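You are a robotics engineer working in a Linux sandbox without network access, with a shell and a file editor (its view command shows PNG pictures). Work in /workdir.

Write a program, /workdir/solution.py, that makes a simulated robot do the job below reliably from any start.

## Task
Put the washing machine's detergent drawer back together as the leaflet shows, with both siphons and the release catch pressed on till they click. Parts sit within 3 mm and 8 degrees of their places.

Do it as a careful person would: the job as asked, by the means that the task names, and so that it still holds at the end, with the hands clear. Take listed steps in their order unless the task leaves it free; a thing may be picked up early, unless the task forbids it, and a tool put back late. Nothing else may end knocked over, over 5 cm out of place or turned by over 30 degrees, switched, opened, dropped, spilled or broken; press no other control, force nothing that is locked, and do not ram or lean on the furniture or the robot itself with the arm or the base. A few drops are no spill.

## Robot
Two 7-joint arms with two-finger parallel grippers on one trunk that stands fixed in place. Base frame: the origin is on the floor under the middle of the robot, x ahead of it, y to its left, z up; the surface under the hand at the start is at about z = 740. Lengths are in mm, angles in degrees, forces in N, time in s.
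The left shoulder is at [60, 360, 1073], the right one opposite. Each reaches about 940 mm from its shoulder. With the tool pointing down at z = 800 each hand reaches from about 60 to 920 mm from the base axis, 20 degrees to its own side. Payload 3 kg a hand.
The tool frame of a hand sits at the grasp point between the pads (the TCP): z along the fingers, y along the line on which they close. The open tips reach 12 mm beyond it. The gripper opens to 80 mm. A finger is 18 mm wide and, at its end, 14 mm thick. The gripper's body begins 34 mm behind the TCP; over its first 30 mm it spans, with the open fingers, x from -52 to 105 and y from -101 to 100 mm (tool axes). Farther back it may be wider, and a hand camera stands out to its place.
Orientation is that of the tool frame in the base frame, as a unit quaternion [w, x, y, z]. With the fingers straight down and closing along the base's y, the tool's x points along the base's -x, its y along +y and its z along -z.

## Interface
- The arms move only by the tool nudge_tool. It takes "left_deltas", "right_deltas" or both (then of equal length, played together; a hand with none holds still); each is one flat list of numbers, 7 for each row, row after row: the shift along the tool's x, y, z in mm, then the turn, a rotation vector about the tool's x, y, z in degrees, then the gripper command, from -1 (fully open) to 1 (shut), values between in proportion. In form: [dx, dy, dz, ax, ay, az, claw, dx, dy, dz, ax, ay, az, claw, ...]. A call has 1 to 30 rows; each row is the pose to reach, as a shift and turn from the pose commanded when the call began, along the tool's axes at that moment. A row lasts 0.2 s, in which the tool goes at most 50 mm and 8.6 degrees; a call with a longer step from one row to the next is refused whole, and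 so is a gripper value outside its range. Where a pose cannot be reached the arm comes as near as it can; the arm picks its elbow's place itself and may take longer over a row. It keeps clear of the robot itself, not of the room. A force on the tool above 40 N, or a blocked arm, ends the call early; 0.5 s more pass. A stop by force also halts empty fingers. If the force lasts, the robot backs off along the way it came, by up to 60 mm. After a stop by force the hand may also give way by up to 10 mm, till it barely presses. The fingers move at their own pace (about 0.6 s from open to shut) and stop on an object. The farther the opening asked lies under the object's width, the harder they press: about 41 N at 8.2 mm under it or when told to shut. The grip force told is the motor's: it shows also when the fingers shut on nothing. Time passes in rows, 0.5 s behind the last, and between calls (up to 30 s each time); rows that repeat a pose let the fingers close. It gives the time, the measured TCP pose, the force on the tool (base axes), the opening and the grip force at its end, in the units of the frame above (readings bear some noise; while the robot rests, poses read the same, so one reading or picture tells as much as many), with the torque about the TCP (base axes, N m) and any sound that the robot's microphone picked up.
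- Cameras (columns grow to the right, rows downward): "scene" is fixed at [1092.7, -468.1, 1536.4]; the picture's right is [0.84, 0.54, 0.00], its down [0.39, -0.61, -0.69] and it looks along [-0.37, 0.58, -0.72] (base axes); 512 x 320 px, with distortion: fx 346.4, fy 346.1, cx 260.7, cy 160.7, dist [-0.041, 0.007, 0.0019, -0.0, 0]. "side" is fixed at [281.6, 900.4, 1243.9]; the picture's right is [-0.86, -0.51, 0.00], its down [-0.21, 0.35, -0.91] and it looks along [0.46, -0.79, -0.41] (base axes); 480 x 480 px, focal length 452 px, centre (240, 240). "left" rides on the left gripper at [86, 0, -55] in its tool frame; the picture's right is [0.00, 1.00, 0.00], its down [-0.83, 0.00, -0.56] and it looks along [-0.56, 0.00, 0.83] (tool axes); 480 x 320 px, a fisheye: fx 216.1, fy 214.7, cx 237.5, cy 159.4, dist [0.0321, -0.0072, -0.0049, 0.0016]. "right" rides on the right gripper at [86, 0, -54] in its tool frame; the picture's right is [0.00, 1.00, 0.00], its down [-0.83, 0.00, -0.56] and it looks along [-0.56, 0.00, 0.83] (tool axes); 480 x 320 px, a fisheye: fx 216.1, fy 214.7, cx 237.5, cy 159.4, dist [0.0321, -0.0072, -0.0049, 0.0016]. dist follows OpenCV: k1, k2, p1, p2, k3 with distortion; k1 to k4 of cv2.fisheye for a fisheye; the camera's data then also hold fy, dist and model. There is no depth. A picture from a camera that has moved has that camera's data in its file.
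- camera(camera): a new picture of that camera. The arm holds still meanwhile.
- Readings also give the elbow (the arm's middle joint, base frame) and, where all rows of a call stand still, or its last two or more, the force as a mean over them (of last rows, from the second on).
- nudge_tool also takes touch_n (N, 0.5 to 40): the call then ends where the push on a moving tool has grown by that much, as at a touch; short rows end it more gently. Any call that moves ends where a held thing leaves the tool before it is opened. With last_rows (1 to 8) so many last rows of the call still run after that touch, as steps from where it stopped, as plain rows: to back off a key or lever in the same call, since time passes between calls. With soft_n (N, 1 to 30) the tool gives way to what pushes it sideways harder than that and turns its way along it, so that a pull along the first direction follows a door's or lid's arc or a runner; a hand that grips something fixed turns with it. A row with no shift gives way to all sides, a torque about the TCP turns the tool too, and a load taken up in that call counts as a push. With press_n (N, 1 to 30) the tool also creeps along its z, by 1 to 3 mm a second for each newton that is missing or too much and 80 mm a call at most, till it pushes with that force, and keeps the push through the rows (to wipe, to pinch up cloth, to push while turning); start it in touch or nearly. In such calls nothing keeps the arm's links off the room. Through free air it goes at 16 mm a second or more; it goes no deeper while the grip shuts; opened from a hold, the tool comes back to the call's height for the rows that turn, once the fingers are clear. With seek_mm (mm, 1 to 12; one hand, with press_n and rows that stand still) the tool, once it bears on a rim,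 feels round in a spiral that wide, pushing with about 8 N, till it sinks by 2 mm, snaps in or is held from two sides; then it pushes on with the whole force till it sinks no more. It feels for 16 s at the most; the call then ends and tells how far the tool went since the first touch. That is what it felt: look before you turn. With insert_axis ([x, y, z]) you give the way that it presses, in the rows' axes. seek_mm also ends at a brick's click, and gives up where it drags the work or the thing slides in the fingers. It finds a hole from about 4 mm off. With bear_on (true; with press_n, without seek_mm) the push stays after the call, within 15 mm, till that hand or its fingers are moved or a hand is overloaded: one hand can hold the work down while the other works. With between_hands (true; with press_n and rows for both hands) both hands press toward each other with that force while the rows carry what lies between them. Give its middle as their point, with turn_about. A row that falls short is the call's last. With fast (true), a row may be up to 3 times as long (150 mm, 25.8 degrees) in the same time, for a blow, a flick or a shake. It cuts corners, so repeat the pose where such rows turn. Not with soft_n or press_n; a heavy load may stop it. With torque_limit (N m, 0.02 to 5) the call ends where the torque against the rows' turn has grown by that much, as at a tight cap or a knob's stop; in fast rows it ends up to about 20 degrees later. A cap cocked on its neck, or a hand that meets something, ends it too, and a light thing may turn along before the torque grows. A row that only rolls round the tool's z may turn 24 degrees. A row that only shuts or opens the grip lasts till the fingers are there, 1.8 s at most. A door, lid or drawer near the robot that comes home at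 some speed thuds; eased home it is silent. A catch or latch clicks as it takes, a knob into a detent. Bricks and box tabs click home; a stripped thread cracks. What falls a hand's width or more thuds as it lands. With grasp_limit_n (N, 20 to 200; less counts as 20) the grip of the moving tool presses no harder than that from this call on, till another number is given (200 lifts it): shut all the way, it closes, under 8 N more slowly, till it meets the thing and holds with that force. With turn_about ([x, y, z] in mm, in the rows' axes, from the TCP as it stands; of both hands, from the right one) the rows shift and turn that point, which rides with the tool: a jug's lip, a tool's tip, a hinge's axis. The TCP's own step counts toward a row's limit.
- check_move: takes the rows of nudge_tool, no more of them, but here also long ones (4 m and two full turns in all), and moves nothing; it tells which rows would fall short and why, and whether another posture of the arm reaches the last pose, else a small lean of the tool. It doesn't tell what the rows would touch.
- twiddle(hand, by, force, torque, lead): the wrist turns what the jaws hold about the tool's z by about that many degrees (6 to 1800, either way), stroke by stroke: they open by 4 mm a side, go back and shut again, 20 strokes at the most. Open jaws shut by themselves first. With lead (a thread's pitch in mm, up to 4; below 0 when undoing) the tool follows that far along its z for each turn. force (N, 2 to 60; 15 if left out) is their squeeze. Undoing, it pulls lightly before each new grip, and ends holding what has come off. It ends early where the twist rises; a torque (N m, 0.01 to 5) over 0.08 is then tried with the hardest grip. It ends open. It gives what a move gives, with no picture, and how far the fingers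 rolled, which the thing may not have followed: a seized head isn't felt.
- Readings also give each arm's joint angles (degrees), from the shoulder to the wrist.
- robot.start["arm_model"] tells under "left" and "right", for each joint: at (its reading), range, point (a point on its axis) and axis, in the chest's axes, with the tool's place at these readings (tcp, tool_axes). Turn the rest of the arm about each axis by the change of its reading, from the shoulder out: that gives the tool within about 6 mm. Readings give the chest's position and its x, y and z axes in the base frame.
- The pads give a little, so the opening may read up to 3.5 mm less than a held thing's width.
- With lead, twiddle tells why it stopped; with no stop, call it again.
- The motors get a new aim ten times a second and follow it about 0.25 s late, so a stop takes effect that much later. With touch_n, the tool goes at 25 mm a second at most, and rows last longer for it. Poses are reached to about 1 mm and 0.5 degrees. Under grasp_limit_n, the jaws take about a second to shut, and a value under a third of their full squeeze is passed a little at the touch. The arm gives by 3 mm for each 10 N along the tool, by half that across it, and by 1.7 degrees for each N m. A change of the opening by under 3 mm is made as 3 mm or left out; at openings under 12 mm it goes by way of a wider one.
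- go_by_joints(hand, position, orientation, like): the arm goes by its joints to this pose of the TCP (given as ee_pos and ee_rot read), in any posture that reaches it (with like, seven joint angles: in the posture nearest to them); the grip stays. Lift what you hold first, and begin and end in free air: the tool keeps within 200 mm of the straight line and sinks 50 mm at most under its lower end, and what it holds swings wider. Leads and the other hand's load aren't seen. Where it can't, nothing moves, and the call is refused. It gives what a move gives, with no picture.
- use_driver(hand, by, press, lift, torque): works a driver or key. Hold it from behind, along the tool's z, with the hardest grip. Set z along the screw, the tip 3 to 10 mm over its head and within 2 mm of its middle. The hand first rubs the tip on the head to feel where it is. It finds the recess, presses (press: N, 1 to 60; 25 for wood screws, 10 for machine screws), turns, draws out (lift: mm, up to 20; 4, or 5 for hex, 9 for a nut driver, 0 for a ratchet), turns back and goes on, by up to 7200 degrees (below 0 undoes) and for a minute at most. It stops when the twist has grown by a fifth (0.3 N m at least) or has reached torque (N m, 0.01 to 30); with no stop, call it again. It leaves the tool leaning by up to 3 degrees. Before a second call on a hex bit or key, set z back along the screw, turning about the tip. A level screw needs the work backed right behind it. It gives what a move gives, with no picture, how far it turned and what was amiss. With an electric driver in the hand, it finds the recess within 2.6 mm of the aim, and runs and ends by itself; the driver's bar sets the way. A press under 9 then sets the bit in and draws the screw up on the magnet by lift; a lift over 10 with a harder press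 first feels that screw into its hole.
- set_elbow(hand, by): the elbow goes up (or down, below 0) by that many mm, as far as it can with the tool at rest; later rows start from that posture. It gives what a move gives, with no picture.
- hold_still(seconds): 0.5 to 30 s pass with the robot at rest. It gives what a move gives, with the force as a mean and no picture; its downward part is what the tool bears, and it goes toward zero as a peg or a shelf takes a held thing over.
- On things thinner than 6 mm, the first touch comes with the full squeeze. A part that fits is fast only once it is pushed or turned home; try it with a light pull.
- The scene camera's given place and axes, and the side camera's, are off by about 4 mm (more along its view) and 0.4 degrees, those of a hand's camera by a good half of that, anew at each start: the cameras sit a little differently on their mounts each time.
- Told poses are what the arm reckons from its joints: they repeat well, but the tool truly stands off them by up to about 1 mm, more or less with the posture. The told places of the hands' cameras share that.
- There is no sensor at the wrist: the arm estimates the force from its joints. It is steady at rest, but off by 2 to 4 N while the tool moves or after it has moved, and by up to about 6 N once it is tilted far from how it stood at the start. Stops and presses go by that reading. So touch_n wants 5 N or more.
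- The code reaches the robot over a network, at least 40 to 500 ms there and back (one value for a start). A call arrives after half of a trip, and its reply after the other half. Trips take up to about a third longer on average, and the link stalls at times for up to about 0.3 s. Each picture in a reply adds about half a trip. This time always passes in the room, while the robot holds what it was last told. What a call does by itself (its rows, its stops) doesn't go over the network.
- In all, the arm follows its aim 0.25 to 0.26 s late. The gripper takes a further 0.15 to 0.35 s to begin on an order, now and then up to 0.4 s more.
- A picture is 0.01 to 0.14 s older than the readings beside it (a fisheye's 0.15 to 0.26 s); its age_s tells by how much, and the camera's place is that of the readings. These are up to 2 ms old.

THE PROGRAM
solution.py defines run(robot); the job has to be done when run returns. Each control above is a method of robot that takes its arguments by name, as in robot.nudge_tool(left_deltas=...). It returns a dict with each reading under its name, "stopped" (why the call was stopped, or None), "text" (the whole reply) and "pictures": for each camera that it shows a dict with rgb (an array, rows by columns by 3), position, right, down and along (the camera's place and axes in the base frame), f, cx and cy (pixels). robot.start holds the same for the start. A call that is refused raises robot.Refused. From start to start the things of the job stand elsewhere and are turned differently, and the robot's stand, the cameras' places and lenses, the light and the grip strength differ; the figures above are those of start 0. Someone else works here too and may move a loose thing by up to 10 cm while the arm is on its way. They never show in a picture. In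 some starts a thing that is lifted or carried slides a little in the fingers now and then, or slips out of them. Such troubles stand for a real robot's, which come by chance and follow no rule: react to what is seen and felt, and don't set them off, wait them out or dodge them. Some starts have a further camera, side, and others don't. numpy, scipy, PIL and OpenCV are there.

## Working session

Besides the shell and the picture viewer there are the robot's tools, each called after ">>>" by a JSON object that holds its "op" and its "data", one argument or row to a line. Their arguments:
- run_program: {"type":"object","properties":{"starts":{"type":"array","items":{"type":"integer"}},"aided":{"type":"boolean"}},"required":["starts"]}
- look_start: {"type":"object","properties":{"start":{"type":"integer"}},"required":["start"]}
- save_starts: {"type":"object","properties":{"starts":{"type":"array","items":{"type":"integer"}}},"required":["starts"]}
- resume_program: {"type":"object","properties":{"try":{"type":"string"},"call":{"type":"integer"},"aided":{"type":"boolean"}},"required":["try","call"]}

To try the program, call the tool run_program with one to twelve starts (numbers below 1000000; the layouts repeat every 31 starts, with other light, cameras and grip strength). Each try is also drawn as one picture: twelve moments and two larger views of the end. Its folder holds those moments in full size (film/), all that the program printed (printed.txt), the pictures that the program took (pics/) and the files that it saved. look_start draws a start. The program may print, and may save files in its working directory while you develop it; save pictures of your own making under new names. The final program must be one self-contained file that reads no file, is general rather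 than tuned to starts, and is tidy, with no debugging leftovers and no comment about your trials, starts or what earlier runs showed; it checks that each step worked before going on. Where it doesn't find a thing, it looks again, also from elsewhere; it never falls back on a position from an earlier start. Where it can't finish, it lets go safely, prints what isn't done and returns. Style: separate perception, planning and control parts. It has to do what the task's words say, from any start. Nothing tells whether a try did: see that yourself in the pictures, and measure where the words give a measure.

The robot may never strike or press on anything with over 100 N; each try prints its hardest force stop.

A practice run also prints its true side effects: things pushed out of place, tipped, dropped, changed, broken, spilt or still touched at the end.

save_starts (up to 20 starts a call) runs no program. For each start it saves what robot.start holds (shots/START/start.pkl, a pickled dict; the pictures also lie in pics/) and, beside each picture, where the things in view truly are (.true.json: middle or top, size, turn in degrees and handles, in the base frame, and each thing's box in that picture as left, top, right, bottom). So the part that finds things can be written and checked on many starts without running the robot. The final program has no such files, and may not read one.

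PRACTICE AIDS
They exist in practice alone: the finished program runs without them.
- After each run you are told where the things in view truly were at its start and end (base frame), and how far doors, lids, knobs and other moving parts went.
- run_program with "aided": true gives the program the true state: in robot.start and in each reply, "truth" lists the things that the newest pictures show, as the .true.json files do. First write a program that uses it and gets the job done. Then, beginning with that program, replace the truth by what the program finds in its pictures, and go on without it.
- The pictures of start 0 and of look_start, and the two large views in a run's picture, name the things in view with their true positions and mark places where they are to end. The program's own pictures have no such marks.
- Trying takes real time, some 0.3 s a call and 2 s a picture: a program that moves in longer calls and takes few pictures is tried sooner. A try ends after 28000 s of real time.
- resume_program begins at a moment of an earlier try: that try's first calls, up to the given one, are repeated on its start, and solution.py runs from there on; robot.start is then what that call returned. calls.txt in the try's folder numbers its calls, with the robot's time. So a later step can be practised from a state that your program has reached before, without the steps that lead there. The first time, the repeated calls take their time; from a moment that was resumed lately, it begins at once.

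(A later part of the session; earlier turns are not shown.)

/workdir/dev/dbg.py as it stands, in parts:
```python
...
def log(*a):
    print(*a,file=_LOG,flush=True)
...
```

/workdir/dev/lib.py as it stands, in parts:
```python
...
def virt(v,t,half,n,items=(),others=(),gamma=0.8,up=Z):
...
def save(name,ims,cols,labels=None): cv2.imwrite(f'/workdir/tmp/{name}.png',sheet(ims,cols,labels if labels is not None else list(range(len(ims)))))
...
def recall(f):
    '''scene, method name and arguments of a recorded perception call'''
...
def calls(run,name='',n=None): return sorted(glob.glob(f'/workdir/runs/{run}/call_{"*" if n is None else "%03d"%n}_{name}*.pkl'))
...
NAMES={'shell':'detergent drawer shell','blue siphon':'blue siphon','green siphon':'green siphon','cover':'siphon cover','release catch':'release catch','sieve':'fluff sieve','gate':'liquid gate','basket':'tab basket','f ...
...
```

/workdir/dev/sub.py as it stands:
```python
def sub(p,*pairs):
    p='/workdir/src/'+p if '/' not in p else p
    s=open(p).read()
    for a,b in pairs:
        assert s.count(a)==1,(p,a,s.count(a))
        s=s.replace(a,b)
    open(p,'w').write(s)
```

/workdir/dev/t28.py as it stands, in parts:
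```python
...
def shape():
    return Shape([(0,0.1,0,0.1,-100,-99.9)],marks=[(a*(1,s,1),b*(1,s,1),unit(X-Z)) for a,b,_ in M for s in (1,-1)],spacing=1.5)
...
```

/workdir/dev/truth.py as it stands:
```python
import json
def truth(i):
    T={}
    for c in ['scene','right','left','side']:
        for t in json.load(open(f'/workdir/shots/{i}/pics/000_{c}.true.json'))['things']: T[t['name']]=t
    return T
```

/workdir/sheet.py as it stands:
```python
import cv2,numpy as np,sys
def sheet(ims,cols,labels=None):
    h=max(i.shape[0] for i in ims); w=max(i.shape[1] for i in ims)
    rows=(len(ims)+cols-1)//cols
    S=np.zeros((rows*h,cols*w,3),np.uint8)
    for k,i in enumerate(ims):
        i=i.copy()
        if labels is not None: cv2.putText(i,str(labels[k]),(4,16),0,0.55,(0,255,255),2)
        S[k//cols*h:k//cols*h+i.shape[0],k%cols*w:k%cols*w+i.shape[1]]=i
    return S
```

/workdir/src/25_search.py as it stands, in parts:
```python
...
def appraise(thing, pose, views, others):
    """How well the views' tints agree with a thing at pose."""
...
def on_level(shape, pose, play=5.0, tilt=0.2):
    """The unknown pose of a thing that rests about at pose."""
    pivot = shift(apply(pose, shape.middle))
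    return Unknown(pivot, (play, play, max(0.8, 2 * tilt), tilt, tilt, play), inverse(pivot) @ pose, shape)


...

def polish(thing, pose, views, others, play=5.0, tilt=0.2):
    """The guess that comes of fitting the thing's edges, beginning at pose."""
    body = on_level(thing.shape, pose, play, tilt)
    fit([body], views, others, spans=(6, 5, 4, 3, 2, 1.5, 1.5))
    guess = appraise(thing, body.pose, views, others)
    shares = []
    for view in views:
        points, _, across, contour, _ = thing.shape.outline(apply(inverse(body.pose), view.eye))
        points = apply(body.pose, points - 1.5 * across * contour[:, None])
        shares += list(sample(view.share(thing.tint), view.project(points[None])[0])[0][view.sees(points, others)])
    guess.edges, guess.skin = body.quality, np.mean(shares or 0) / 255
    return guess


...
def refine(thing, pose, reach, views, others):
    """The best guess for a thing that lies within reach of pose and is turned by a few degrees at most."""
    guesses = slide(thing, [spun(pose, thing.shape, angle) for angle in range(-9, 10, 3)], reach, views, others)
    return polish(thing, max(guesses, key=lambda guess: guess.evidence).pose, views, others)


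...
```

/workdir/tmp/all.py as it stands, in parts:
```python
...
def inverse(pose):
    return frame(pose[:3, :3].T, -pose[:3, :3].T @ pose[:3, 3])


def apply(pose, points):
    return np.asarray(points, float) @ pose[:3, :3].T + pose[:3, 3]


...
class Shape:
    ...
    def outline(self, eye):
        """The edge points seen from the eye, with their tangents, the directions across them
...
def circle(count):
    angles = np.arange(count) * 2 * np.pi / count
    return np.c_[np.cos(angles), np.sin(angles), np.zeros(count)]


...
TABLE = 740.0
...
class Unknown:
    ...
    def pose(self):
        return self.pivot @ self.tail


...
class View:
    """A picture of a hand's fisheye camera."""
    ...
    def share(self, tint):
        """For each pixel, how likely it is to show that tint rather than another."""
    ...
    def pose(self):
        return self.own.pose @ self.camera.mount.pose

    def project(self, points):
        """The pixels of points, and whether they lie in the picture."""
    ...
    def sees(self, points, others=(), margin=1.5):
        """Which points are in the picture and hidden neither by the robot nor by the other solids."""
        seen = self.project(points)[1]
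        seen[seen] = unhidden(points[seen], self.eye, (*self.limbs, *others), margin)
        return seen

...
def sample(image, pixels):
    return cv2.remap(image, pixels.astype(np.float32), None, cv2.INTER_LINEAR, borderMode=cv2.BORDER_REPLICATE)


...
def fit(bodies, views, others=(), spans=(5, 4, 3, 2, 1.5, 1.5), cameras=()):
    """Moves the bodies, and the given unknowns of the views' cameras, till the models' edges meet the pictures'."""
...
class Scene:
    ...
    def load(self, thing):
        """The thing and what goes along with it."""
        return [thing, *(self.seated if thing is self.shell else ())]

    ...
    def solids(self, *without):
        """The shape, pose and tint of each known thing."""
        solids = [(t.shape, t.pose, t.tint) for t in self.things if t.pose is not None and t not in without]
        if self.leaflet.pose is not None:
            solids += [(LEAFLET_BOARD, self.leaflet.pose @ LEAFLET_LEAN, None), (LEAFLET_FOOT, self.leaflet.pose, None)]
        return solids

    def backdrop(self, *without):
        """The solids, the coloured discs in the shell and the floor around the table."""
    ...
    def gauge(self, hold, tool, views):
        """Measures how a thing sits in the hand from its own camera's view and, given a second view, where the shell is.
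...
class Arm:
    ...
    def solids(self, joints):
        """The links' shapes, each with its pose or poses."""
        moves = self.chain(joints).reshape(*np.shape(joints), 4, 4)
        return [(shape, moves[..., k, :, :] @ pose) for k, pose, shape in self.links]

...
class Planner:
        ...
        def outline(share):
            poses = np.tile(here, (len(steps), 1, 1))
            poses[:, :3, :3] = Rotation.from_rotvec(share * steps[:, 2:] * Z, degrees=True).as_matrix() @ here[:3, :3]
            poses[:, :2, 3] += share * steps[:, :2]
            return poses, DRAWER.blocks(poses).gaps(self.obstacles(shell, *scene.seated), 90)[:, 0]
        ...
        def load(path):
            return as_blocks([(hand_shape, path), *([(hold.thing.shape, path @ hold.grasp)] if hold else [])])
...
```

View /workdir/tmp/a.png

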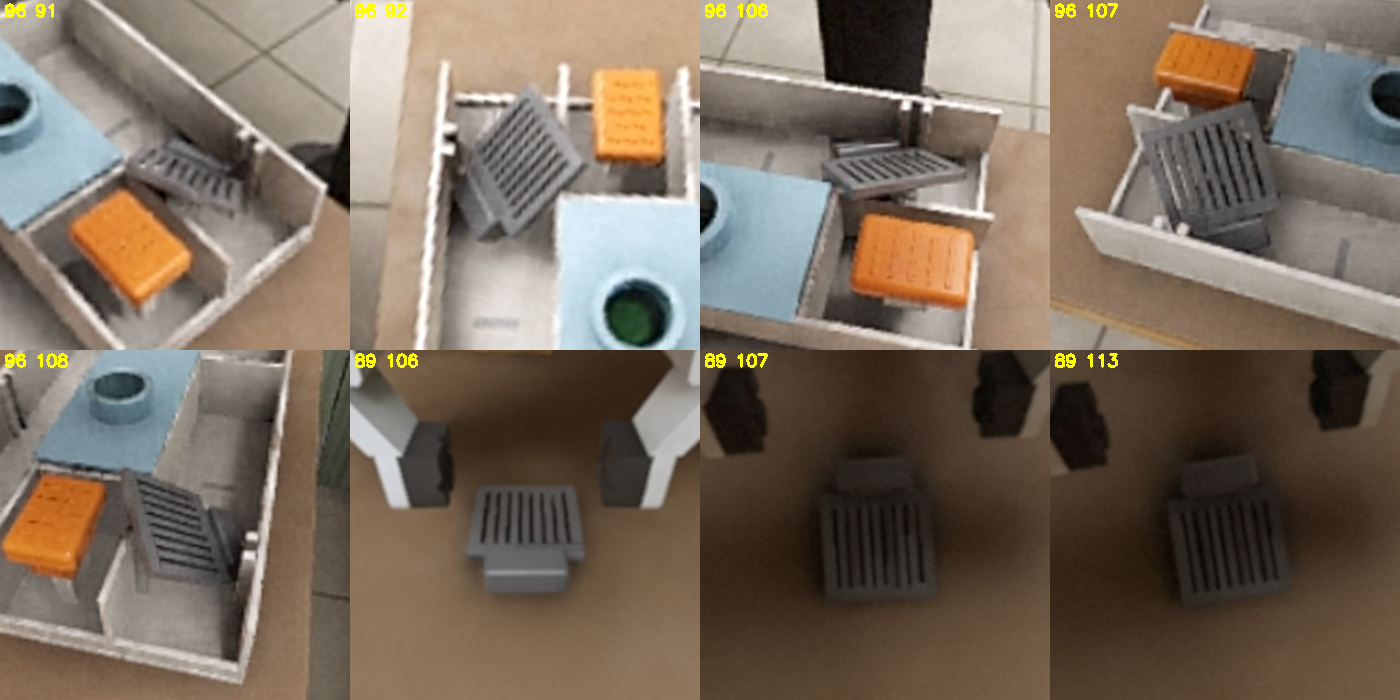

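```bash
cd /workdir && cat > tmp/v.py <<'EOF'
exec(open('/workdir/dev/lib.py').read())
ims=[];lab=[]
run='017_start91'
for n in (70,72,74,78):
    f=calls(run,'gauge',n)[0]; sc,name,a=recall(f); hold,tool,views=a
    sc.gauge(*a); 
    for v in views:
        ims.append(virt(v,hold.thing.middle,110,380,[(hold.thing.shape,hold.thing.pose)])); lab.append(f'{v.n}')
    print(n,views[-1].truth.get('siphon cover'),hold.thing.middle)
save('a',ims,4,lab)
EOF
python tmp/v.py
```

```text
70 {'name': 'siphon cover', 'centre': [561.0, 15.0, 909.0], 'size': [177.0, 52.0, 20.0], 'yaw': -96.0, 'tilt': 105, 'foot_top_z': [821.0, 998.0]} [560.84  13.69 909.91]
72 {'name': 'siphon cover', 'centre': [500.0, 10.0, 806.0], 'size': [177.0, 52.0, 20.0], 'yaw': 88.0, 'tilt': 0, 'foot_top_z': [795.0, 816.0]} [491.43  11.07 794.74]
74 {'name': 'siphon cover', 'centre': [505.0, 9.0, 806.0], 'size': [177.0, 52.0, 20.0], 'yaw': 88.0, 'tilt': 6, 'foot_top_z': [793.0, 819.0]} [496.23  10.67 795.59]
78 {'name': 'siphon cover', 'centre': [506.0, 10.0, 818.0], 'size': [177.0, 52.0, 20.0], 'yaw': 88.0, 'tilt': 6, 'foot_top_z': [805.0, 831.0]} [496.33  10.83 807.81]
```

View /workdir/tmp/a.png

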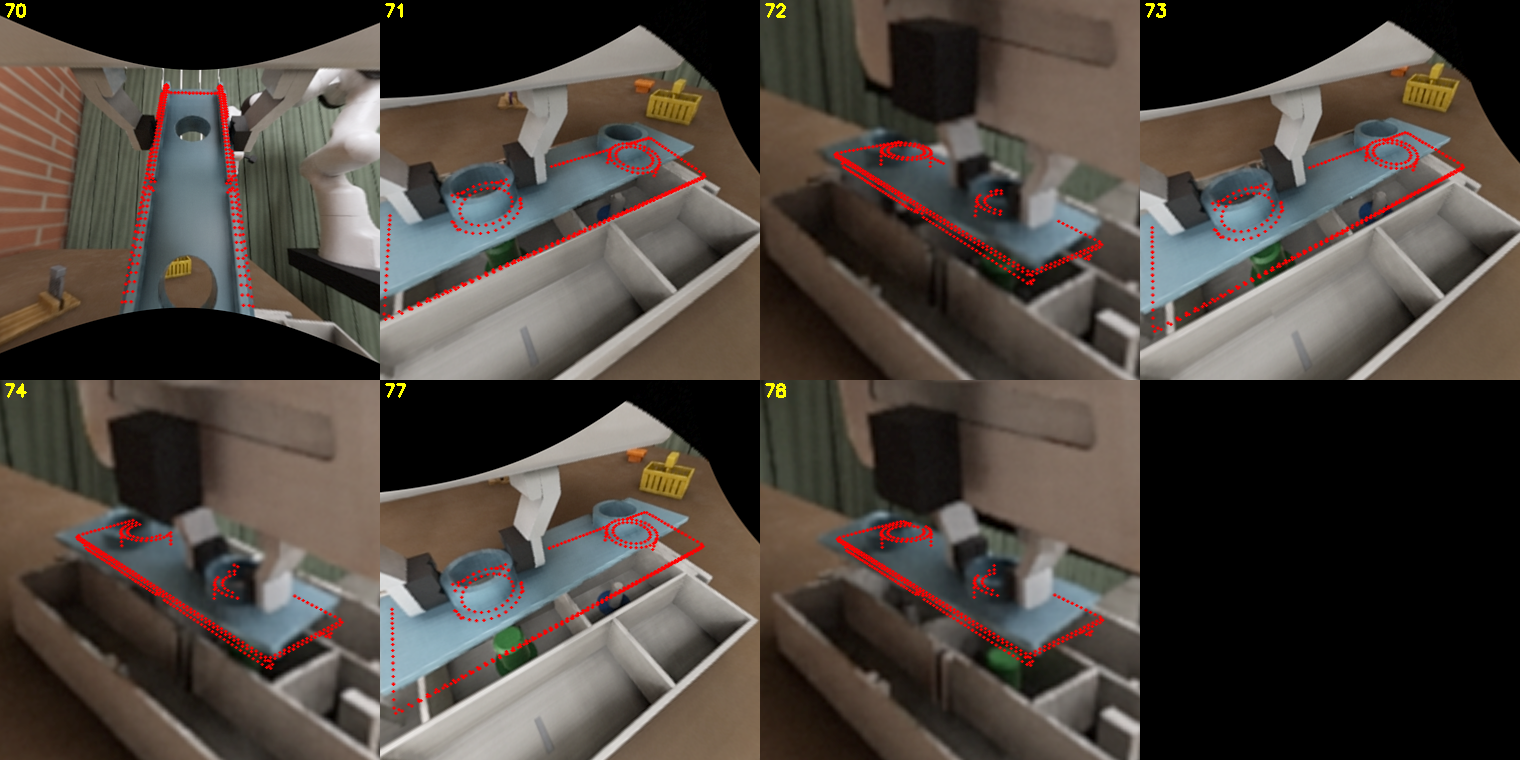

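```bash
cd /workdir && cat > tmp/ed.py <<'EOF'
exec(open('dev/sub.py').read())
sub('25_search.py',
('''def polish(thing, pose, views, others, play=5.0, tilt=0.2):
    """The guess that comes of fitting the thing's edges, beginning at pose."""
    body = on_level(thing.shape, pose, play, tilt)
    fit([body], views, others, spans=(6, 5, 4, 3, 2, 1.5, 1.5))
    guess = appraise(thing, body.pose, views, others)
    shares = []
    for view in views:
        points, _, across, contour, _ = thing.shape.outline(apply(inverse(body.pose), view.eye))
        points = apply(body.pose, points - 1.5 * across * contour[:, None])
        shares += list(sample(view.share(thing.tint), view.project(points[None])[0])[0][view.sees(points, others)])
    guess.edges, guess.skin = body.quality, np.mean(shares or 0) / 255
    return guess
''','''def skin(thing, pose, views, others):
    """The part of a thing's visible edges that has its tint on the inside."""
    shares = []
    for view in views:
        points, _, across, contour, _ = thing.shape.outline(apply(inverse(pose), view.eye))
        points = apply(pose, points - 1.5 * across * contour[:, None])
        shares += list(sample(view.share(thing.tint), view.project(points[None])[0])[0][view.sees(points, others)])
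    return np.mean(shares or 0) / 255


def polish(thing, pose, views, others, play=5.0, tilt=0.2):
    """The guess that comes of fitting the thing's edges, beginning at pose."""
    body = on_level(thing.shape, pose, play, tilt)
    fit([body], views, others, spans=(6, 5, 4, 3, 2, 1.5, 1.5))
    guess = appraise(thing, body.pose, views, others)
    guess.edges, guess.skin = body.quality, skin(thing, body.pose, views, others)
    return guess
'''))
EOF
python tmp/ed.py; cat > dev/t44.py <<'EOF'
exec(open('/workdir/dev/lib.py').read())
rows=[]
for f in sorted(glob.glob('/workdir/runs/01[5-7]_*/call_*_track*.pkl'))[int(sys.argv[1])::2]:
    try: sc,name,a=recall(f)
    except Exception as e: continue
    th,v=a; T=v.truth.get(NAMES[th.name]); others=sc.backdrop(th)
    g,m=polish(th,th.pose,[v],others,play=1.5),refine(th,th.pose,20,[v],others)
    e=[np.linalg.norm(apply(x.pose,th.shape.middle)-T['centre']) if T else 999 for x in (g,m)]
    rows.append((f,th.name,[(x.evidence,x.contrast,x.edges,x.skin,err) for x,err in zip((g,m),e)]))
pickle.dump(rows,open(f'/workdir/tmp/tracks{sys.argv[1]}.pkl','wb'))
EOF
ls runs/01[5-7]_*/call_*_track*.pkl | wc -l; (python dev/t44.py 0 & python dev/t44.py 1; wait) 2>&1 | tail -5
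```

```text
1354
```

```bash
cd /workdir && cat > tmp/s.py <<'EOF'
import pickle,numpy as np
np.set_printoptions(suppress=True,precision=2,linewidth=170)
R=pickle.load(open('tmp/tracks0.pkl','rb'))+pickle.load(open('tmp/tracks1.pkl','rb'))
print(len(R))
for name in sorted({r[1] for r in R}):
    A=np.array([r[2][0] for r in R if r[1]==name]); ok=A[:,4]<4
    print(name,ok.sum(),(~ok).sum(),'ev',np.percentile(A[ok,0],[0,2,50]),'c',np.percentile(A[ok,1],[0,2,50]),'e',np.percentile(A[ok,2],[0,2,50]),'skin',np.percentile(A[ok,3],[0,2,50]))
print('--- right but low')
for r in R:
    g,m=r[2]
    if g[4]<4 and (g[2]<0.27 or g[1]<0.2 or g[3]<0.4): print(r[0][17:38],r[1],np.array(g),np.array(m))
print('--- wrong but high')
for r in R:
    g,m=r[2]
    if g[4]>=4 and (g[2]>0.2 or g[1]>0.3): print(r[0][17:38],r[1],np.array(g),np.array(m))
EOF
python tmp/s.py | cut -c1-170
```

```text
1354
basket 107 9 ev [-474.15  -66.45 2798.61] c [0.17 0.39 0.81] e [0.45 0.49 0.66] skin [0.1  0.33 0.93]
block 32 2 ev [-721.   -248.59 1126.07] c [0.19 0.32 0.63] e [0.45 0.47 0.62] skin [0.33 0.33 0.52]
blue siphon 232 8 ev [-256.11  -86.05  373.03] c [0.   0.   0.71] e [0.37 0.4  0.63] skin [0.01 0.14 0.77]
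cover 105 0 ev [1393.84 3215.09 5596.11] c [0.72 0.74 0.88] e [0.24 0.34 0.65] skin [0.63 0.74 0.95]
front panel 119 15 ev [ -68.79   23.22 3521.11] c [-0.1   0.31  0.76] e [0.27 0.29 0.48] skin [0.19 0.57 0.88]
gate 112 26 ev [-21.73  -3.89 762.44] c [0.03 0.11 0.9 ] e [0.14 0.23 0.56] skin [0.19 0.43 0.93]
green siphon 275 2 ev [ -6.11   0.   560.81] c [0.   0.   0.86] e [0.26 0.41 0.6 ] skin [0.62 0.71 0.98]
release catch 89 21 ev [-531.39 -472.62  920.94] c [0.   0.12 0.8 ] e [0.27 0.33 0.57] skin [0.21 0.26 0.79]
shell 98 4 ev [-5014.79    36.87 18459.08] c [0.25 0.32 0.79] e [0.39 0.5  0.7 ] skin [0.45 0.51 0.86]
sieve 89 9 ev [-94.14  49.49 723.45] c [0.19 0.4  0.79] e [0.16 0.16 0.51] skin [0.34 0.42 0.81]
--- right but low
_start74/call_025_tra blue siphon [0.   0.   0.58 0.48 1.76] [-0.    0.    0.11  0.35 18.56]
_start74/call_041_tra green siphon [0.   0.   0.42 1.   1.66] [ 0.    0.    0.08  0.44 30.02]
_start75/call_016_tra blue siphon [0.   0.   0.4  0.39 1.56] [-0.03  0.    0.07  0.   27.84]
_start75/call_029_tra blue siphon [0.   0.   0.38 0.86 2.86] [ 0.    0.    0.15  0.   21.27]
_start75/call_051_tra green siphon [0.   0.   0.42 0.83 1.69] [ 0.    0.    0.19  0.18 19.17]
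_start76/call_040_tra green siphon [0.   0.   0.51 0.88 0.95] [ 0.    0.    0.19  0.1  22.93]
_start76/call_066_tra sieve [93.95  0.63  0.55  0.37  0.77] [75.26  0.55  0.36  0.28 11.42]
_start77/call_025_tra blue siphon [0.   0.   0.56 0.25 1.71] [ 0.    0.    0.16  0.02 24.72]
_start77/call_052_tra green siphon [0.   0.   0.47 0.85 1.81] [0.   0.   0.24 0.49 5.68]
_start77/call_199_tra front panel [-68.79  -0.1    0.29   0.19   0.89] [-28.32  -0.06   0.14   0.26  17.63]
_start78/call_010_tra blue siphon [33.95  0.43  0.68  0.29  0.71] [60.93  0.44  0.29  0.5  20.66]
_start78/call_012_tra blue siphon [0.   0.   0.39 0.15 2.34] [ 0.    0.    0.06  0.   28.13]
_start78/call_020_tra blue siphon [342.35   0.61   0.59   0.37   1.19] [369.77   0.64   0.61   0.46   3.99]
_start80/call_046_tra blue siphon [68.96  0.44  0.69  0.32  2.97] [75.38  0.45  0.69  0.32  3.52]
_start80/call_051_tra blue siphon [68.91  0.44  0.67  0.36  1.09] [74.71  0.44  0.66  0.35  1.1 ]
_start80/call_067_tra green siphon [0.   0.   0.39 0.98 1.53] [ 0.    0.    0.08  0.27 17.65]
_start80/call_105_tra block [-721.      0.19    0.7     0.33    1.66] [-636.93    0.19    0.41    0.25   15.06]
_start81/call_095_tra block [40.95  0.41  0.5   0.33  1.94] [40.16  0.41  0.5   0.32  1.96]
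_start82/call_016_tra blue siphon [0.   0.   0.58 0.19 2.48] [ 0.    0.    0.13  0.   27.04]
_start82/call_043_tra green siphon [0.   0.   0.57 0.87 0.99] [ 0.    0.    0.13  0.   27.96]
_start83/call_019_tra blue siphon [9.26 0.4  0.5  0.38 3.43] [18.04  0.41  0.5   0.39  4.32]
_start83/call_022_tra blue siphon [350.35   0.62   0.59   0.36   2.26] [366.29   0.63   0.61   0.41   3.66]
_start83/call_027_tra blue siphon [12.55  0.41  0.65  0.19  0.74] [14.89  0.41  0.66  0.19  0.71]
_start83/call_038_tra basket [-474.15    0.17    0.55    0.1     2.27] [-415.54    0.15    0.33    0.07   24.61]
_start83/call_045_tra green siphon [0.   0.   0.65 0.7  1.4 ] [ 0.    0.    0.17  0.   27.92]
_start83/call_070_tra basket [461.57   0.57   0.55   0.33   1.54] [463.86   0.57   0.57   0.33   1.35]
_start83/call_072_tra release catch [0.   0.   0.34 0.46 1.1 ] [ 0.    0.    0.2   0.52 28.65]
_start83/call_101_tra basket [5.49 0.4  0.71 0.35 2.71] [6.98 0.4  0.72 0.35 2.8 ]
_start83/call_105_tra basket [-76.26   0.39   0.73   0.34   2.43] [-72.54   0.39   0.73   0.34   2.49]
_start84/call_029_tra blue siphon [-155.02    0.3     0.58    0.27    1.62] [-155.58    0.3     0.58    0.27    1.76]
_start84/call_032_tra blue siphon [-108.58    0.33    0.69    0.26    1.36] [27.89  0.38  0.22  0.17 28.3 ]
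_start84/call_037_tra blue siphon [35.54  0.42  0.53  0.28  0.87] [80.53  0.45  0.15  0.14  8.07]
_start84/call_047_tra green siphon [0.   0.   0.57 0.8  1.02] [ 0.    0.    0.11  0.   26.9 ]
_start84/call_056_tra green siphon [0.   0.   0.57 0.95 0.94] [-0.03  0.    0.3   0.52 16.69]
_start85/call_022_tra blue siphon [0.   0.   0.59 0.26 1.49] [0.   0.   0.55 0.31 2.74]
_start85/call_044_tra green siphon [0.   0.   0.56 0.83 2.07] [-0.02  0.    0.24  0.41 23.3 ]
_start85/call_093_tra release catch [0.   0.   0.45 0.22 2.41] [ 0.    0.    0.15  0.12 22.76]
_start86/call_017_tra green siphon [0.   0.   0.33 0.85 2.15] [ 0.    0.    0.06  0.27 29.7 ]
_start86/call_029_tra green siphon [0.   0.   0.53 0.89 3.3 ] [ 0.    0.    0.2   0.54 11.48]
_start87/call_121_tra gate [441.08   0.03   0.43   0.73   2.9 ] [656.04   0.31   0.28   0.83   2.57]
_start88/call_161_tra front panel [5.27 0.1  0.29 0.73 2.13] [32.35  0.44  0.39  0.7   5.24]
_start89/call_107_tra sieve [1183.22    0.69    0.16    0.71    1.3 ] [1182.79    0.69    0.16    0.7     1.32]
_start89/call_119_tra sieve [1300.64    0.72    0.2     0.76    1.38] [1299.72    0.72    0.2     0.76    1.4 ]
_start89/call_131_tra sieve [1140.72    0.68    0.16    0.72    1.19] [1137.9     0.68    0.16    0.72    1.19]
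_start89/call_143_tra sieve [1182.64    0.69    0.17    0.75    1.22] [1184.59    0.69    0.17    0.75    1.24]
_start90/call_024_tra blue siphon [0.   0.   0.5  0.8  2.41] [ 0.    0.    0.1   0.09 20.34]
_start91/call_068_tra cover [6168.51    0.91    0.24    0.97    1.31] [6174.73    0.91    0.33    0.97   21.18]
_start92/call_019_tra blue siphon [-256.11    0.24    0.58    0.27    1.49] [-83.27   0.     0.03   0.    30.31]
_start92/call_026_tra blue siphon [0.   0.   0.55 0.09 2.16] [ 0.    0.    0.15  0.02 28.42]
_start92/call_029_tra blue siphon [286.44   0.64   0.6    0.39   0.33] [298.5    0.65   0.61   0.4    0.35]
_start92/call_039_tra green siphon [0.   0.   0.43 0.93 2.15] [ 0.    0.    0.15  0.   22.16]
_start92/call_051_tra green siphon [0.   0.   0.55 0.82 2.2 ] [ 0.    0.    0.2   0.16 19.65]
_start93/call_020_tra blue siphon [0.   0.   0.59 0.84 0.37] [ 0.    0.    0.33  0.42 21.62]
_start93/call_029_tra green siphon [0.   0.   0.58 0.84 1.58] [ 0.    0.    0.08  0.13 29.93]
_start93/call_101_tra sieve [-13.26   0.19   0.61   0.43   1.16] [75.43  0.23  0.14  0.73 12.5 ]
_start94/call_014_tra blue siphon [75.95  0.46  0.68  0.36  2.33] [103.     0.47   0.31   0.44  19.76]
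_start94/call_048_tra green siphon [0.   0.   0.37 0.76 1.69] [-18.12   0.     0.07   0.13  27.12]
_start96/call_022_tra blue siphon [-93.94   0.32   0.75   0.15   0.47] [-92.12   0.32   0.71   0.14   0.61]
_start96/call_027_tra blue siphon [336.33   0.61   0.66   0.36   2.68] [356.09   0.62   0.67   0.42   4.16]
_start97/call_016_tra blue siphon [0.   0.   0.54 0.42 1.91] [0.   0.   0.25 0.29 5.22]
_start97/call_023_tra blue siphon [0.   0.   0.59 0.27 1.29] [ 0.    0.    0.11  0.18 27.52]
_start97/call_036_tra green siphon [0.   0.   0.26 0.93 1.8 ] [ 0.    0.    0.07  0.   27.91]
_start75/call_025_tra blue siphon [0.   0.   0.4  0.8  1.53] [ 0.    0.    0.05  0.   30.67]
_start75/call_088_tra gate [230.65   0.79   0.21   0.98   1.18] [226.39   0.85   0.17   0.94   2.  ]
_start76/call_019_tra blue siphon [60.52  0.45  0.67  0.36  0.7 ] [60.74  0.45  0.66  0.38  1.12]
_start76/call_021_tra blue siphon [0.   0.   0.6  0.34 0.73] [ 0.    0.    0.07  0.   28.79]
_start76/call_087_tra gate [432.19   0.62   0.2    0.31   3.81] [737.74   0.92   0.67   0.9    1.96]
_start77/call_014_tra blue siphon [-8.26  0.39  0.65  0.27  1.58] [37.37  0.41  0.25  0.26 15.27]
_start77/call_019_tra blue siphon [3.71 0.4  0.56 0.28 0.98] [37.97  0.4   0.28  0.48 20.91]
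_start77/call_024_tra blue siphon [376.44   0.62   0.58   0.31   1.63] [387.83   0.63   0.58   0.34   2.07]
_start77/call_029_tra blue siphon [26.73  0.41  0.5   0.16  0.96] [18.72  0.41  0.51  0.16  1.12]
_start77/call_100_tra gate [366.79   0.45   0.14   0.4    2.66] [727.35   0.92   0.38   0.94   3.21]
_start77/call_221_tra front panel [20.52  0.31  0.27  0.92  2.41] [98.37  0.61  0.4   0.92  5.13]
_start78/call_021_tra blue siphon [0.   0.   0.56 0.34 1.72] [-0.09  0.    0.14  0.02 20.56]
_start78/call_034_tra green siphon [0.   0.   0.45 0.88 2.37] [-0.01  0.    0.13  0.37 18.73]
_start78/call_040_tra green siphon [0.   0.   0.51 0.83 1.85] [0.   0.   0.15 0.51 6.11]
_start79/call_023_tra blue siphon [302.43   0.65   0.66   0.38   0.98] [305.44   0.65   0.66   0.4    1.49]
_start79/call_025_tra blue siphon [0.   0.   0.63 0.33 2.17] [-0.    0.    0.17  0.02 18.63]
_start79/call_043_tra green siphon [0.   0.   0.52 0.85 2.3 ] [ 0.    0.    0.19  0.36 29.21]
_start80/call_035_tra blue siphon [0.   0.   0.47 0.74 1.84] [ 0.    0.    0.06  0.21 16.21]
_start80/call_047_tra blue siphon [0.   0.   0.61 0.01 3.37] [ 0.    0.    0.22  0.   19.77]
_start80/call_050_tra blue siphon [-81.22   0.33   0.72   0.38   0.8 ] [-84.     0.33   0.71   0.37   0.82]
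_start80/call_114_tra gate [155.38   0.51   0.29   0.19   2.41] [277.16   0.63   0.55   0.6    1.27]
_start81/call_021_tra blue siphon [0.   0.   0.4  0.91 0.78] [ 0.    0.    0.13  0.39 16.44]
_start81/call_059_tra green siphon [0.   0.   0.54 1.   2.07] [ 0.    0.    0.14  0.19 27.09]
_start81/call_099_tra block [260.64   0.45   0.45   0.35   1.81] [260.59   0.45   0.45   0.35   1.83]
_start82/call_048_tra green siphon [0.   0.   0.46 1.   2.08] [0.   0.   0.21 0.74 6.65]
_start82/call_105_tra gate [-21.73   0.05   0.43   0.81   0.88] [ 0.   -0.01  0.35  0.57  8.92]
_start83/call_010_tra blue siphon [21.71  0.42  0.62  0.37  1.93] [19.75  0.41  0.62  0.38  1.93]
_start83/call_016_tra blue siphon [150.21   0.55   0.66   0.35   1.44] [147.31   0.55   0.67   0.35   1.54]
_start83/call_023_tra blue siphon [0.   0.   0.59 0.37 2.32] [-1.14  0.    0.1   0.16 19.66]
_start83/call_026_tra blue siphon [280.29   0.63   0.66   0.3    0.5 ] [279.96   0.63   0.66   0.3    0.53]
_start83/call_071_tra release catch [306.34   0.48   0.38   0.27   1.46] [319.39   0.49   0.39   0.26   1.52]
_start83/call_074_tra basket [-378.27    0.23    0.53    0.15    1.59] [-358.6     0.24    0.49    0.13    1.85]
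_start84/call_016_tra blue siphon [0.   0.   0.5  0.88 3.1 ] [ 0.    0.    0.11  0.   29.66]
_start84/call_033_tra blue siphon [0.   0.   0.57 0.01 1.71] [ 0.    0.    0.14  0.   26.42]
_start85/call_019_tra blue siphon [261.06   0.62   0.64   0.39   0.54] [266.23   0.63   0.64   0.41   1.53]
_start85/call_092_tra release catch [920.94   0.63   0.37   0.21   2.03] [967.31   0.64   0.41   0.25   1.2 ]
_start86/call_025_tra green siphon [0.   0.   0.43 1.   2.56] [ 0.    0.    0.08  0.18 30.63]
_start87/call_024_tra blue siphon [0.   0.   0.44 0.49 1.4 ] [ 0.    0.    0.06  0.   26.74]
_start87/call_037_tra green siphon [0.   0.   0.54 0.9  2.06] [ 0.    0.    0.22  0.   21.08]
_start87/call_049_tra green siphon [0.   0.   0.58 0.84 1.52] [ 0.    0.    0.27  0.35 12.29]
_start87/call_120_tra gate [356.23   0.05   0.45   0.68   3.43] [514.74   0.82   0.39   0.79   2.82]
_start88/call_033_tra blue siphon [0.   0.   0.58 0.05 1.26] [ 0.    0.    0.1   0.   28.59]
_start88/call_053_tra green siphon [0.   0.   0.6  0.85 1.43] [ 0.    0.    0.2   0.09 29.21]
_start89/call_033_tra blue siphon [0.   0.   0.52 0.44 1.38] [-0.13  0.    0.27  0.29 22.58]
_start89/call_058_tra green siphon [0.   0.   0.59 0.81 1.6 ] [ 0.    0.    0.05  0.   28.59]
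_start89/call_084_tra release catch [-514.55    0.16    0.54    0.56    0.7 ] [-517.77    0.16    0.58    0.5     1.36]
_start89/call_113_tra sieve [1153.74    0.68    0.16    0.75    1.53] [1155.44    0.68    0.16    0.75    1.58]
_start89/call_125_tra sieve [1306.42    0.72    0.19    0.74    1.42] [1304.93    0.72    0.19    0.74    1.47]
_start89/call_137_tra sieve [1132.48    0.68    0.19    0.71    1.24] [1131.73    0.68    0.19    0.71    1.29]
_start90/call_051_tra release catch [-459.38    0.19    0.67    0.61    1.46] [-452.2     0.19    0.46    0.36    5.95]
_start90/call_058_tra release catch [-456.75    0.19    0.68    0.66    1.19] [-450.53    0.19    0.68    0.66    1.13]
_start91/call_035_tra green siphon [0.   0.   0.43 0.89 2.21] [ 0.    0.    0.38  0.87 13.22]
_start92/call_018_tra blue siphon [57.79  0.44  0.66  0.32  1.4 ] [56.31  0.44  0.66  0.31  1.3 ]
_start92/call_025_tra blue siphon [72.94  0.44  0.6   0.24  1.23] [93.16  0.45  0.61  0.28  2.79]
_start92/call_030_tra blue siphon [36.69  0.42  0.55  0.23  0.38] [66.6   0.44  0.15  0.21  6.43]
_start93/call_037_tra green siphon [0.   0.   0.58 0.89 0.88] [ 0.    0.    0.11  0.12 27.7 ]
_start93/call_044_tra green siphon [0.   0.   0.62 0.85 1.77] [ 0.    0.    0.15  0.14 29.24]
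_start94/call_027_tra blue siphon [0.   0.   0.5  0.4  1.73] [ 0.    0.    0.1   0.37 15.5 ]
_start94/call_040_tra green siphon [0.   0.   0.52 0.85 0.77] [ 0.    0.    0.23  0.   23.56]
_start95/call_040_tra green siphon [0.   0.   0.51 0.74 1.01] [ 0.    0.    0.19  0.   25.4 ]
_start96/call_014_tra blue siphon [-62.59   0.35   0.81   0.24   0.4 ] [-39.7    0.36   0.43   0.29   5.73]
_start96/call_016_tra blue siphon [0.   0.   0.51 0.12 2.07] [-20.71   0.     0.22   0.    28.47]
_start96/call_028_tra blue siphon [0.   0.   0.54 0.35 3.02] [-4.98  0.    0.15  0.   16.47]
_start96/call_041_tra green siphon [0.   0.   0.54 0.89 0.94] [ 0.    0.    0.13  0.   27.67]
_start96/call_048_tra green siphon [0.   0.   0.49 0.97 1.49] [ 0.    0.    0.07  0.   25.84]
_start96/call_256_tra basket [16.68  0.4   0.79  0.36  1.9 ] [-0.01  0.4   0.76  0.36  1.85]
_start97/call_049_tra green siphon [0.   0.   0.52 0.86 1.51] [-0.02  0.    0.11  0.43 19.5 ]
_start97/call_120_tra sieve [-94.14   0.26   0.39   0.34   1.46] [-29.78   0.31   0.28   0.43  20.22]
--- wrong but high
_start74/call_112_tra gate [651.39   0.82   0.44   0.8    4.33] [678.42   0.83   0.19   0.63   8.78]
_start74/call_123_tra block [691.12   0.44   0.42   0.37   6.76] [1015.8     0.54    0.69    0.43    1.9 ]
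_start77/call_215_tra front panel [49.88  0.51  0.41  0.92  4.18] [36.65  0.48  0.42  0.92  6.93]
_start77/call_239_tra front panel [36.    0.5   0.3   0.93  4.26] [15.39  0.34  0.39  0.86 15.81]
_start79/call_069_tra shell [5967.18    0.73    0.67    0.87  999.  ] [5978.07    0.73    0.62    0.87  999.  ]
_start79/call_071_tra release catch [795.2    0.86   0.55   0.99 999.  ] [788.67   0.85   0.55   0.99 999.  ]
_start79/call_117_tra gate [122.15   0.21   0.2    0.47  14.84] [455.21   0.78   0.14   0.4   20.59]
_start79/call_122_tra gate [126.92   0.22   0.27   0.42  15.23] [466.01   0.8    0.14   0.4   19.68]
_start80/call_213_tra basket [4182.61    0.06    0.38    0.87   29.64] [4212.18    0.06    0.4     0.89   29.73]
_start80/call_216_tra shell [2940.8     0.59    0.41    0.71   13.73] [3363.3     0.64    0.57    0.84    0.34]
_start80/call_228_tra basket [343.83   0.41   0.38   0.61  25.4 ] [370.98   0.42   0.31   0.62  25.68]
_start81/call_112_tra basket [2154.      0.54    0.15    0.42    6.01] [2219.23    0.61    0.19    0.32    2.51]
_start82/call_039_tra blue siphon [   0.      0.      0.36    0.   1008.33] [   0.      0.      0.16    0.   1008.19]
_start82/call_062_tra blue siphon [-180.96    0.      0.3     0.   1011.13] [-166.41   -0.      0.11    0.   1023.57]
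_start84/call_187_tra block [1429.23    0.59    0.33    0.59    7.4 ] [1478.17    0.62    0.56    0.59    0.49]
_start85/call_071_tra release catch [701.73   0.67   0.23   0.49   4.13] [732.58   0.71   0.19   0.54   3.92]
_start85/call_077_tra release catch [713.94   0.68   0.24   0.54   4.37] [733.24   0.71   0.13   0.57   4.2 ]
_start85/call_083_tra release catch [722.83   0.69   0.25   0.55   4.25] [740.82   0.71   0.2    0.57   3.98]
_start85/call_089_tra release catch [712.86   0.69   0.19   0.53   4.07] [729.44   0.71   0.19   0.48   3.99]
_start85/call_194_tra gate [783.95   0.95   0.54   0.89  10.94] [776.78   0.94   0.55   0.88  10.73]
_start85/call_201_tra shell [7877.67    0.72    0.4     0.78    5.66] [7925.23    0.73    0.52    0.81    5.55]
_start87/call_086_tra release catch [511.32   0.77   0.41   0.81   5.83] [510.76   0.77   0.42   0.76   5.58]
_start87/call_089_tra release catch [1127.08    0.77    0.19    0.92    8.67] [1300.74    0.93    0.2     0.96    1.96]
_start88/call_099_tra release catch [700.08   0.63   0.36   0.7  999.  ] [733.35   0.64   0.43   0.74 999.  ]
_start88/call_164_tra front panel [3391.41    0.55    0.53    0.82    5.42] [3470.64    0.57    0.5     0.84   13.93]
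_start89/call_167_tra basket [4193.04    0.7     0.19    0.71    6.53] [4857.64    0.95    0.31    0.99    6.48]
_start94/call_106_tra sieve [  0.91   0.24   0.6    0.03 284.16] [  0.68   0.23   0.51   0.02 286.64]
_start94/call_113_tra sieve [ 70.36   0.55   0.26   0.07 290.73] [ 68.05   0.56   0.21   0.03 290.89]
_start94/call_120_tra sieve [172.63   0.55   0.32   0.11 290.22] [171.73   0.56   0.34   0.05 290.06]
_start94/call_128_tra gate [-581.21    0.      0.26    0.    296.97] [-184.87    0.      0.03    0.    318.41]
_start95/call_089_tra sieve [409.61   0.64   0.34   0.51   4.07] [453.37   0.71   0.26   0.5    6.75]
_start97/call_083_tra release catch [717.87   0.62   0.12   0.52   7.92] [754.22   0.87   0.25   0.66   7.7 ]
_start97/call_167_tra front panel [9791.85    0.85    0.22    0.83    5.39] [10241.       0.87     0.49     0.93     1.3 ]
_start74/call_113_tra gate [911.93   0.81   0.37   0.79   4.16] [919.9    0.77   0.21   0.61   8.76]
_start75/call_084_tra gate [795.85   0.9    0.65   0.93   4.74] [791.14   0.9    0.63   0.92   1.66]
_start75/call_086_tra sieve [610.97   0.7    0.47   0.71  14.86] [602.85   0.67   0.43   0.75  15.35]
_start77/call_205_tra front panel [31.03  0.43  0.4   0.92  4.05] [28.21  0.44  0.42  0.88 12.21]
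_start77/call_233_tra front panel [61.45  0.55  0.36  0.92  4.24] [63.34  0.57  0.38  0.93  6.58]
_start79/call_070_tra release catch [750.64   0.87   0.58   0.96 999.  ] [752.83   0.87   0.59   0.96 999.  ]
_start79/call_096_tra gate [201.57   0.39   0.24   0.5   14.09] [315.21   0.64   0.16   0.53  13.55]
_start79/call_099_tra gate [230.17   0.47   0.26   0.49  14.54] [312.43   0.63   0.24   0.69  13.49]
_start79/call_102_tra gate [237.11   0.47   0.29   0.49  14.49] [332.3    0.65   0.22   0.69  13.66]
_start79/call_104_tra gate [207.61   0.42   0.26   0.5   14.67] [301.38   0.61   0.18   0.61  13.47]
_start79/call_107_tra gate [222.4    0.45   0.26   0.49  14.64] [324.09   0.64   0.19   0.66  13.76]
_start79/call_110_tra gate [240.77   0.5    0.27   0.5   14.17] [324.92   0.64   0.25   0.7   13.26]
_start79/call_113_tra gate [270.51   0.61   0.23   0.61  14.15] [297.2    0.65   0.21   0.53  13.99]
_start79/call_116_tra gate [238.02   0.47   0.28   0.51  14.94] [340.28   0.66   0.18   0.64  13.89]
_start79/call_118_tra gate [217.64   0.44   0.28   0.5   14.87] [308.91   0.63   0.19   0.58  13.78]
_start79/call_121_tra gate [226.14   0.45   0.28   0.51  14.81] [337.67   0.68   0.15   0.53  13.82]
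_start79/call_123_tra gate [212.91   0.43   0.28   0.54  14.74] [301.77   0.61   0.17   0.62  13.54]
_start80/call_214_tra basket [5633.26    0.07    0.33    0.64   29.86] [5780.98    0.12    0.2     0.71   32.92]
_start81/call_099_tra sieve [1099.85    0.15    0.32    0.76   15.97] [1208.64    0.52    0.43    0.83   16.29]
_start82/call_062_tra blue siphon [-179.83    0.      0.2     0.   1009.91] [-170.95   -0.      0.14    0.    995.3 ]
_start84/call_185_tra gate [-275.53   -0.37    0.26    0.03   10.87] [751.12   0.9    0.31   0.58   4.02]
_start85/call_068_tra release catch [86.1   0.95  0.42  0.98  4.34] [53.89  0.89  0.46  0.95  6.33]
_start85/call_074_tra release catch [706.72   0.68   0.23   0.51   4.38] [725.67   0.71   0.11   0.54   3.95]
_start85/call_080_tra release catch [706.67   0.68   0.23   0.52   4.23] [722.3    0.7    0.2    0.53   4.19]
_start85/call_086_tra release catch [697.15   0.68   0.25   0.52   4.14] [718.16   0.7    0.23   0.49   4.03]
_start85/call_095_tra release catch [662.48   0.63   0.26   0.47   4.6 ] [971.47   0.91   0.7    0.99   1.21]
_start85/call_195_tra gate [1233.74    0.88    0.28    0.97   10.98] [1180.07    0.84    0.42    0.98   11.42]
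_start87/call_085_tra release catch [663.61   0.81   0.36   0.88   6.12] [671.01   0.82   0.37   0.89   5.68]
_start87/call_087_tra release catch [550.51   0.79   0.31   0.88   5.45] [553.71   0.79   0.29   0.87   5.34]
_start88/call_098_tra release catch [898.75   0.81   0.53   0.92 999.  ] [898.7    0.81   0.54   0.92 999.  ]
_start88/call_163_tra front panel [3265.91    0.55    0.1     0.74    7.49] [4949.03    0.74    0.42    0.78    6.01]
_start88/call_165_tra front panel [101.13   0.23   0.33   0.52   5.8 ] [627.65   0.26   0.07   0.53  35.04]
_start89/call_014_tra blue siphon [217.42   0.53   0.08   0.74   5.4 ] [244.85   0.61   0.12   0.73   7.  ]
_start89/call_168_tra basket [1573.34    0.74    0.21    0.8     5.77] [1598.3     0.76    0.2     0.79    5.87]
_start94/call_107_tra sieve [  0.19   0.19   0.58   0.01 283.85] [  4.83   0.44   0.     0.   302.73]
_start94/call_119_tra sieve [ 89.93   0.58   0.3    0.08 291.11] [ 88.52   0.58   0.31   0.06 290.5 ]
_start94/call_127_tra gate [-360.74    0.      0.34    0.    296.96] [-132.19    0.      0.24    0.    276.79]
_start94/call_129_tra gate [-358.49    0.      0.34    0.01  296.84] [-134.78    0.      0.24    0.    276.29]
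_start95/call_096_tra gate [-270.51   -0.38    0.21    0.02    8.33] [761.88   0.89   0.28   0.79   4.19]
_start97/call_082_tra release catch [662.72   0.92   0.28   0.65   8.05] [659.6    0.93   0.22   0.59   8.84]
_start97/call_084_tra release catch [656.11   0.92   0.3    0.66   8.12] [648.97   0.82   0.26   0.54   7.51]
```

```bash
cd /workdir && cat > dev/t45.py <<'EOF'
exec(open('/workdir/dev/lib.py').read())
R=pickle.load(open('tmp/tracks0.pkl','rb'))+pickle.load(open('tmp/tracks1.pkl','rb'))
rng=np.random.default_rng(0); out=[]
for f,name,(g,m) in R[int(sys.argv[1])::2]:
    if g[4]>3 or g[2]<0.4: continue
    sc,_,(th,v)=recall(f); others=sc.backdrop(th); pose=polish(th,th.pose,[v],others,play=1.5).pose
    mask=np.zeros(v.rgb.shape[:2],np.uint8); vis=mask.copy()
    for h in th.shape.hulls:
        if name in('shell','basket','cover','block','front panel'): 
            h=np.vstack([h,*[(1-s)*h[:,None]+s*h[None] for s in (.25,.5)]][0:1]); 
        cv2.fillConvexPoly(mask,cv2.convexHull(np.round(v.project(apply(pose,h))[0]).astype(np.int32)),1)
    p,_,ac,ct,_=th.shape.outline(apply(inverse(pose),v.eye)); p=apply(pose,p-2*ac*ct[:,None]); p=p[v.sees(p,others,3)]
    if len(p)<10: continue
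    px=v.project(p[None])[0]; rgb=sample(cv2.GaussianBlur(v.rgb.astype(np.float32)/255,(0,0),.6),px)[0]
    # the table nearby
    ring=apply(pose,th.shape.middle)*(1,1,0)+TABLE*Z+(th.shape.radius+25)*circle(40); ring=ring[v.sees(ring,sc.solids(),4)]
    tab=sample(cv2.GaussianBlur(v.rgb.astype(np.float32)/255,(0,0),1.5),v.project(ring[None])[0])[0] if len(ring)>4 else None
    out.append((f,name,rgb,np.median(v.camera.table_tints,0),tab))
pickle.dump(out,open(f'tmp/tints{sys.argv[1]}.pkl','wb'))
EOF
(python dev/t45.py 0 & python dev/t45.py 1; wait) 2>&1 | tail -5
cat > dev/t46.py <<'EOF'
exec(open('/workdir/dev/lib.py').read())
O=pickle.load(open('tmp/tints0.pkl','rb'))+pickle.load(open('tmp/tints1.pkl','rb'))
col={'blue siphon':(255,0,0),'green siphon':(0,160,0),'cover':(255,200,100),'release catch':(0,100,255),'basket':(0,210,230),'gate':(160,0,160),'sieve':(60,60,60),'shell':(170,170,170),'front panel':(170,170,170),'block':(60,100,140)}
ims=[]
for off in (0.03,0.01):
    im=np.full((700,700,3),255,np.uint8); P=lambda t:(int(400+t[0]*230),int(330-t[1]*230))
    for f,name,rgb,tt,tab in O:
        L=np.log(rgb+off); t=np.median(L[:,::2]-L[:,1:2],0)-tt; cv2.circle(im,P(t),3 if np.median(rgb)>0.15 else 1,col[name],-1)
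        if tab is not None:
            L=np.log(tab+off); t=np.median(L[:,::2]-L[:,1:2],0)-tt; cv2.circle(im,P(t),1,(0,0,255),-1)
    for s in set.union(*View.TINTS.values()): cv2.drawMarker(im,P(s),(0,0,0),cv2.MARKER_CROSS,16,2)
    ims.append(im)
save('a',ims,2)
EOF
python dev/t46.py
```

```text
(no output)
```

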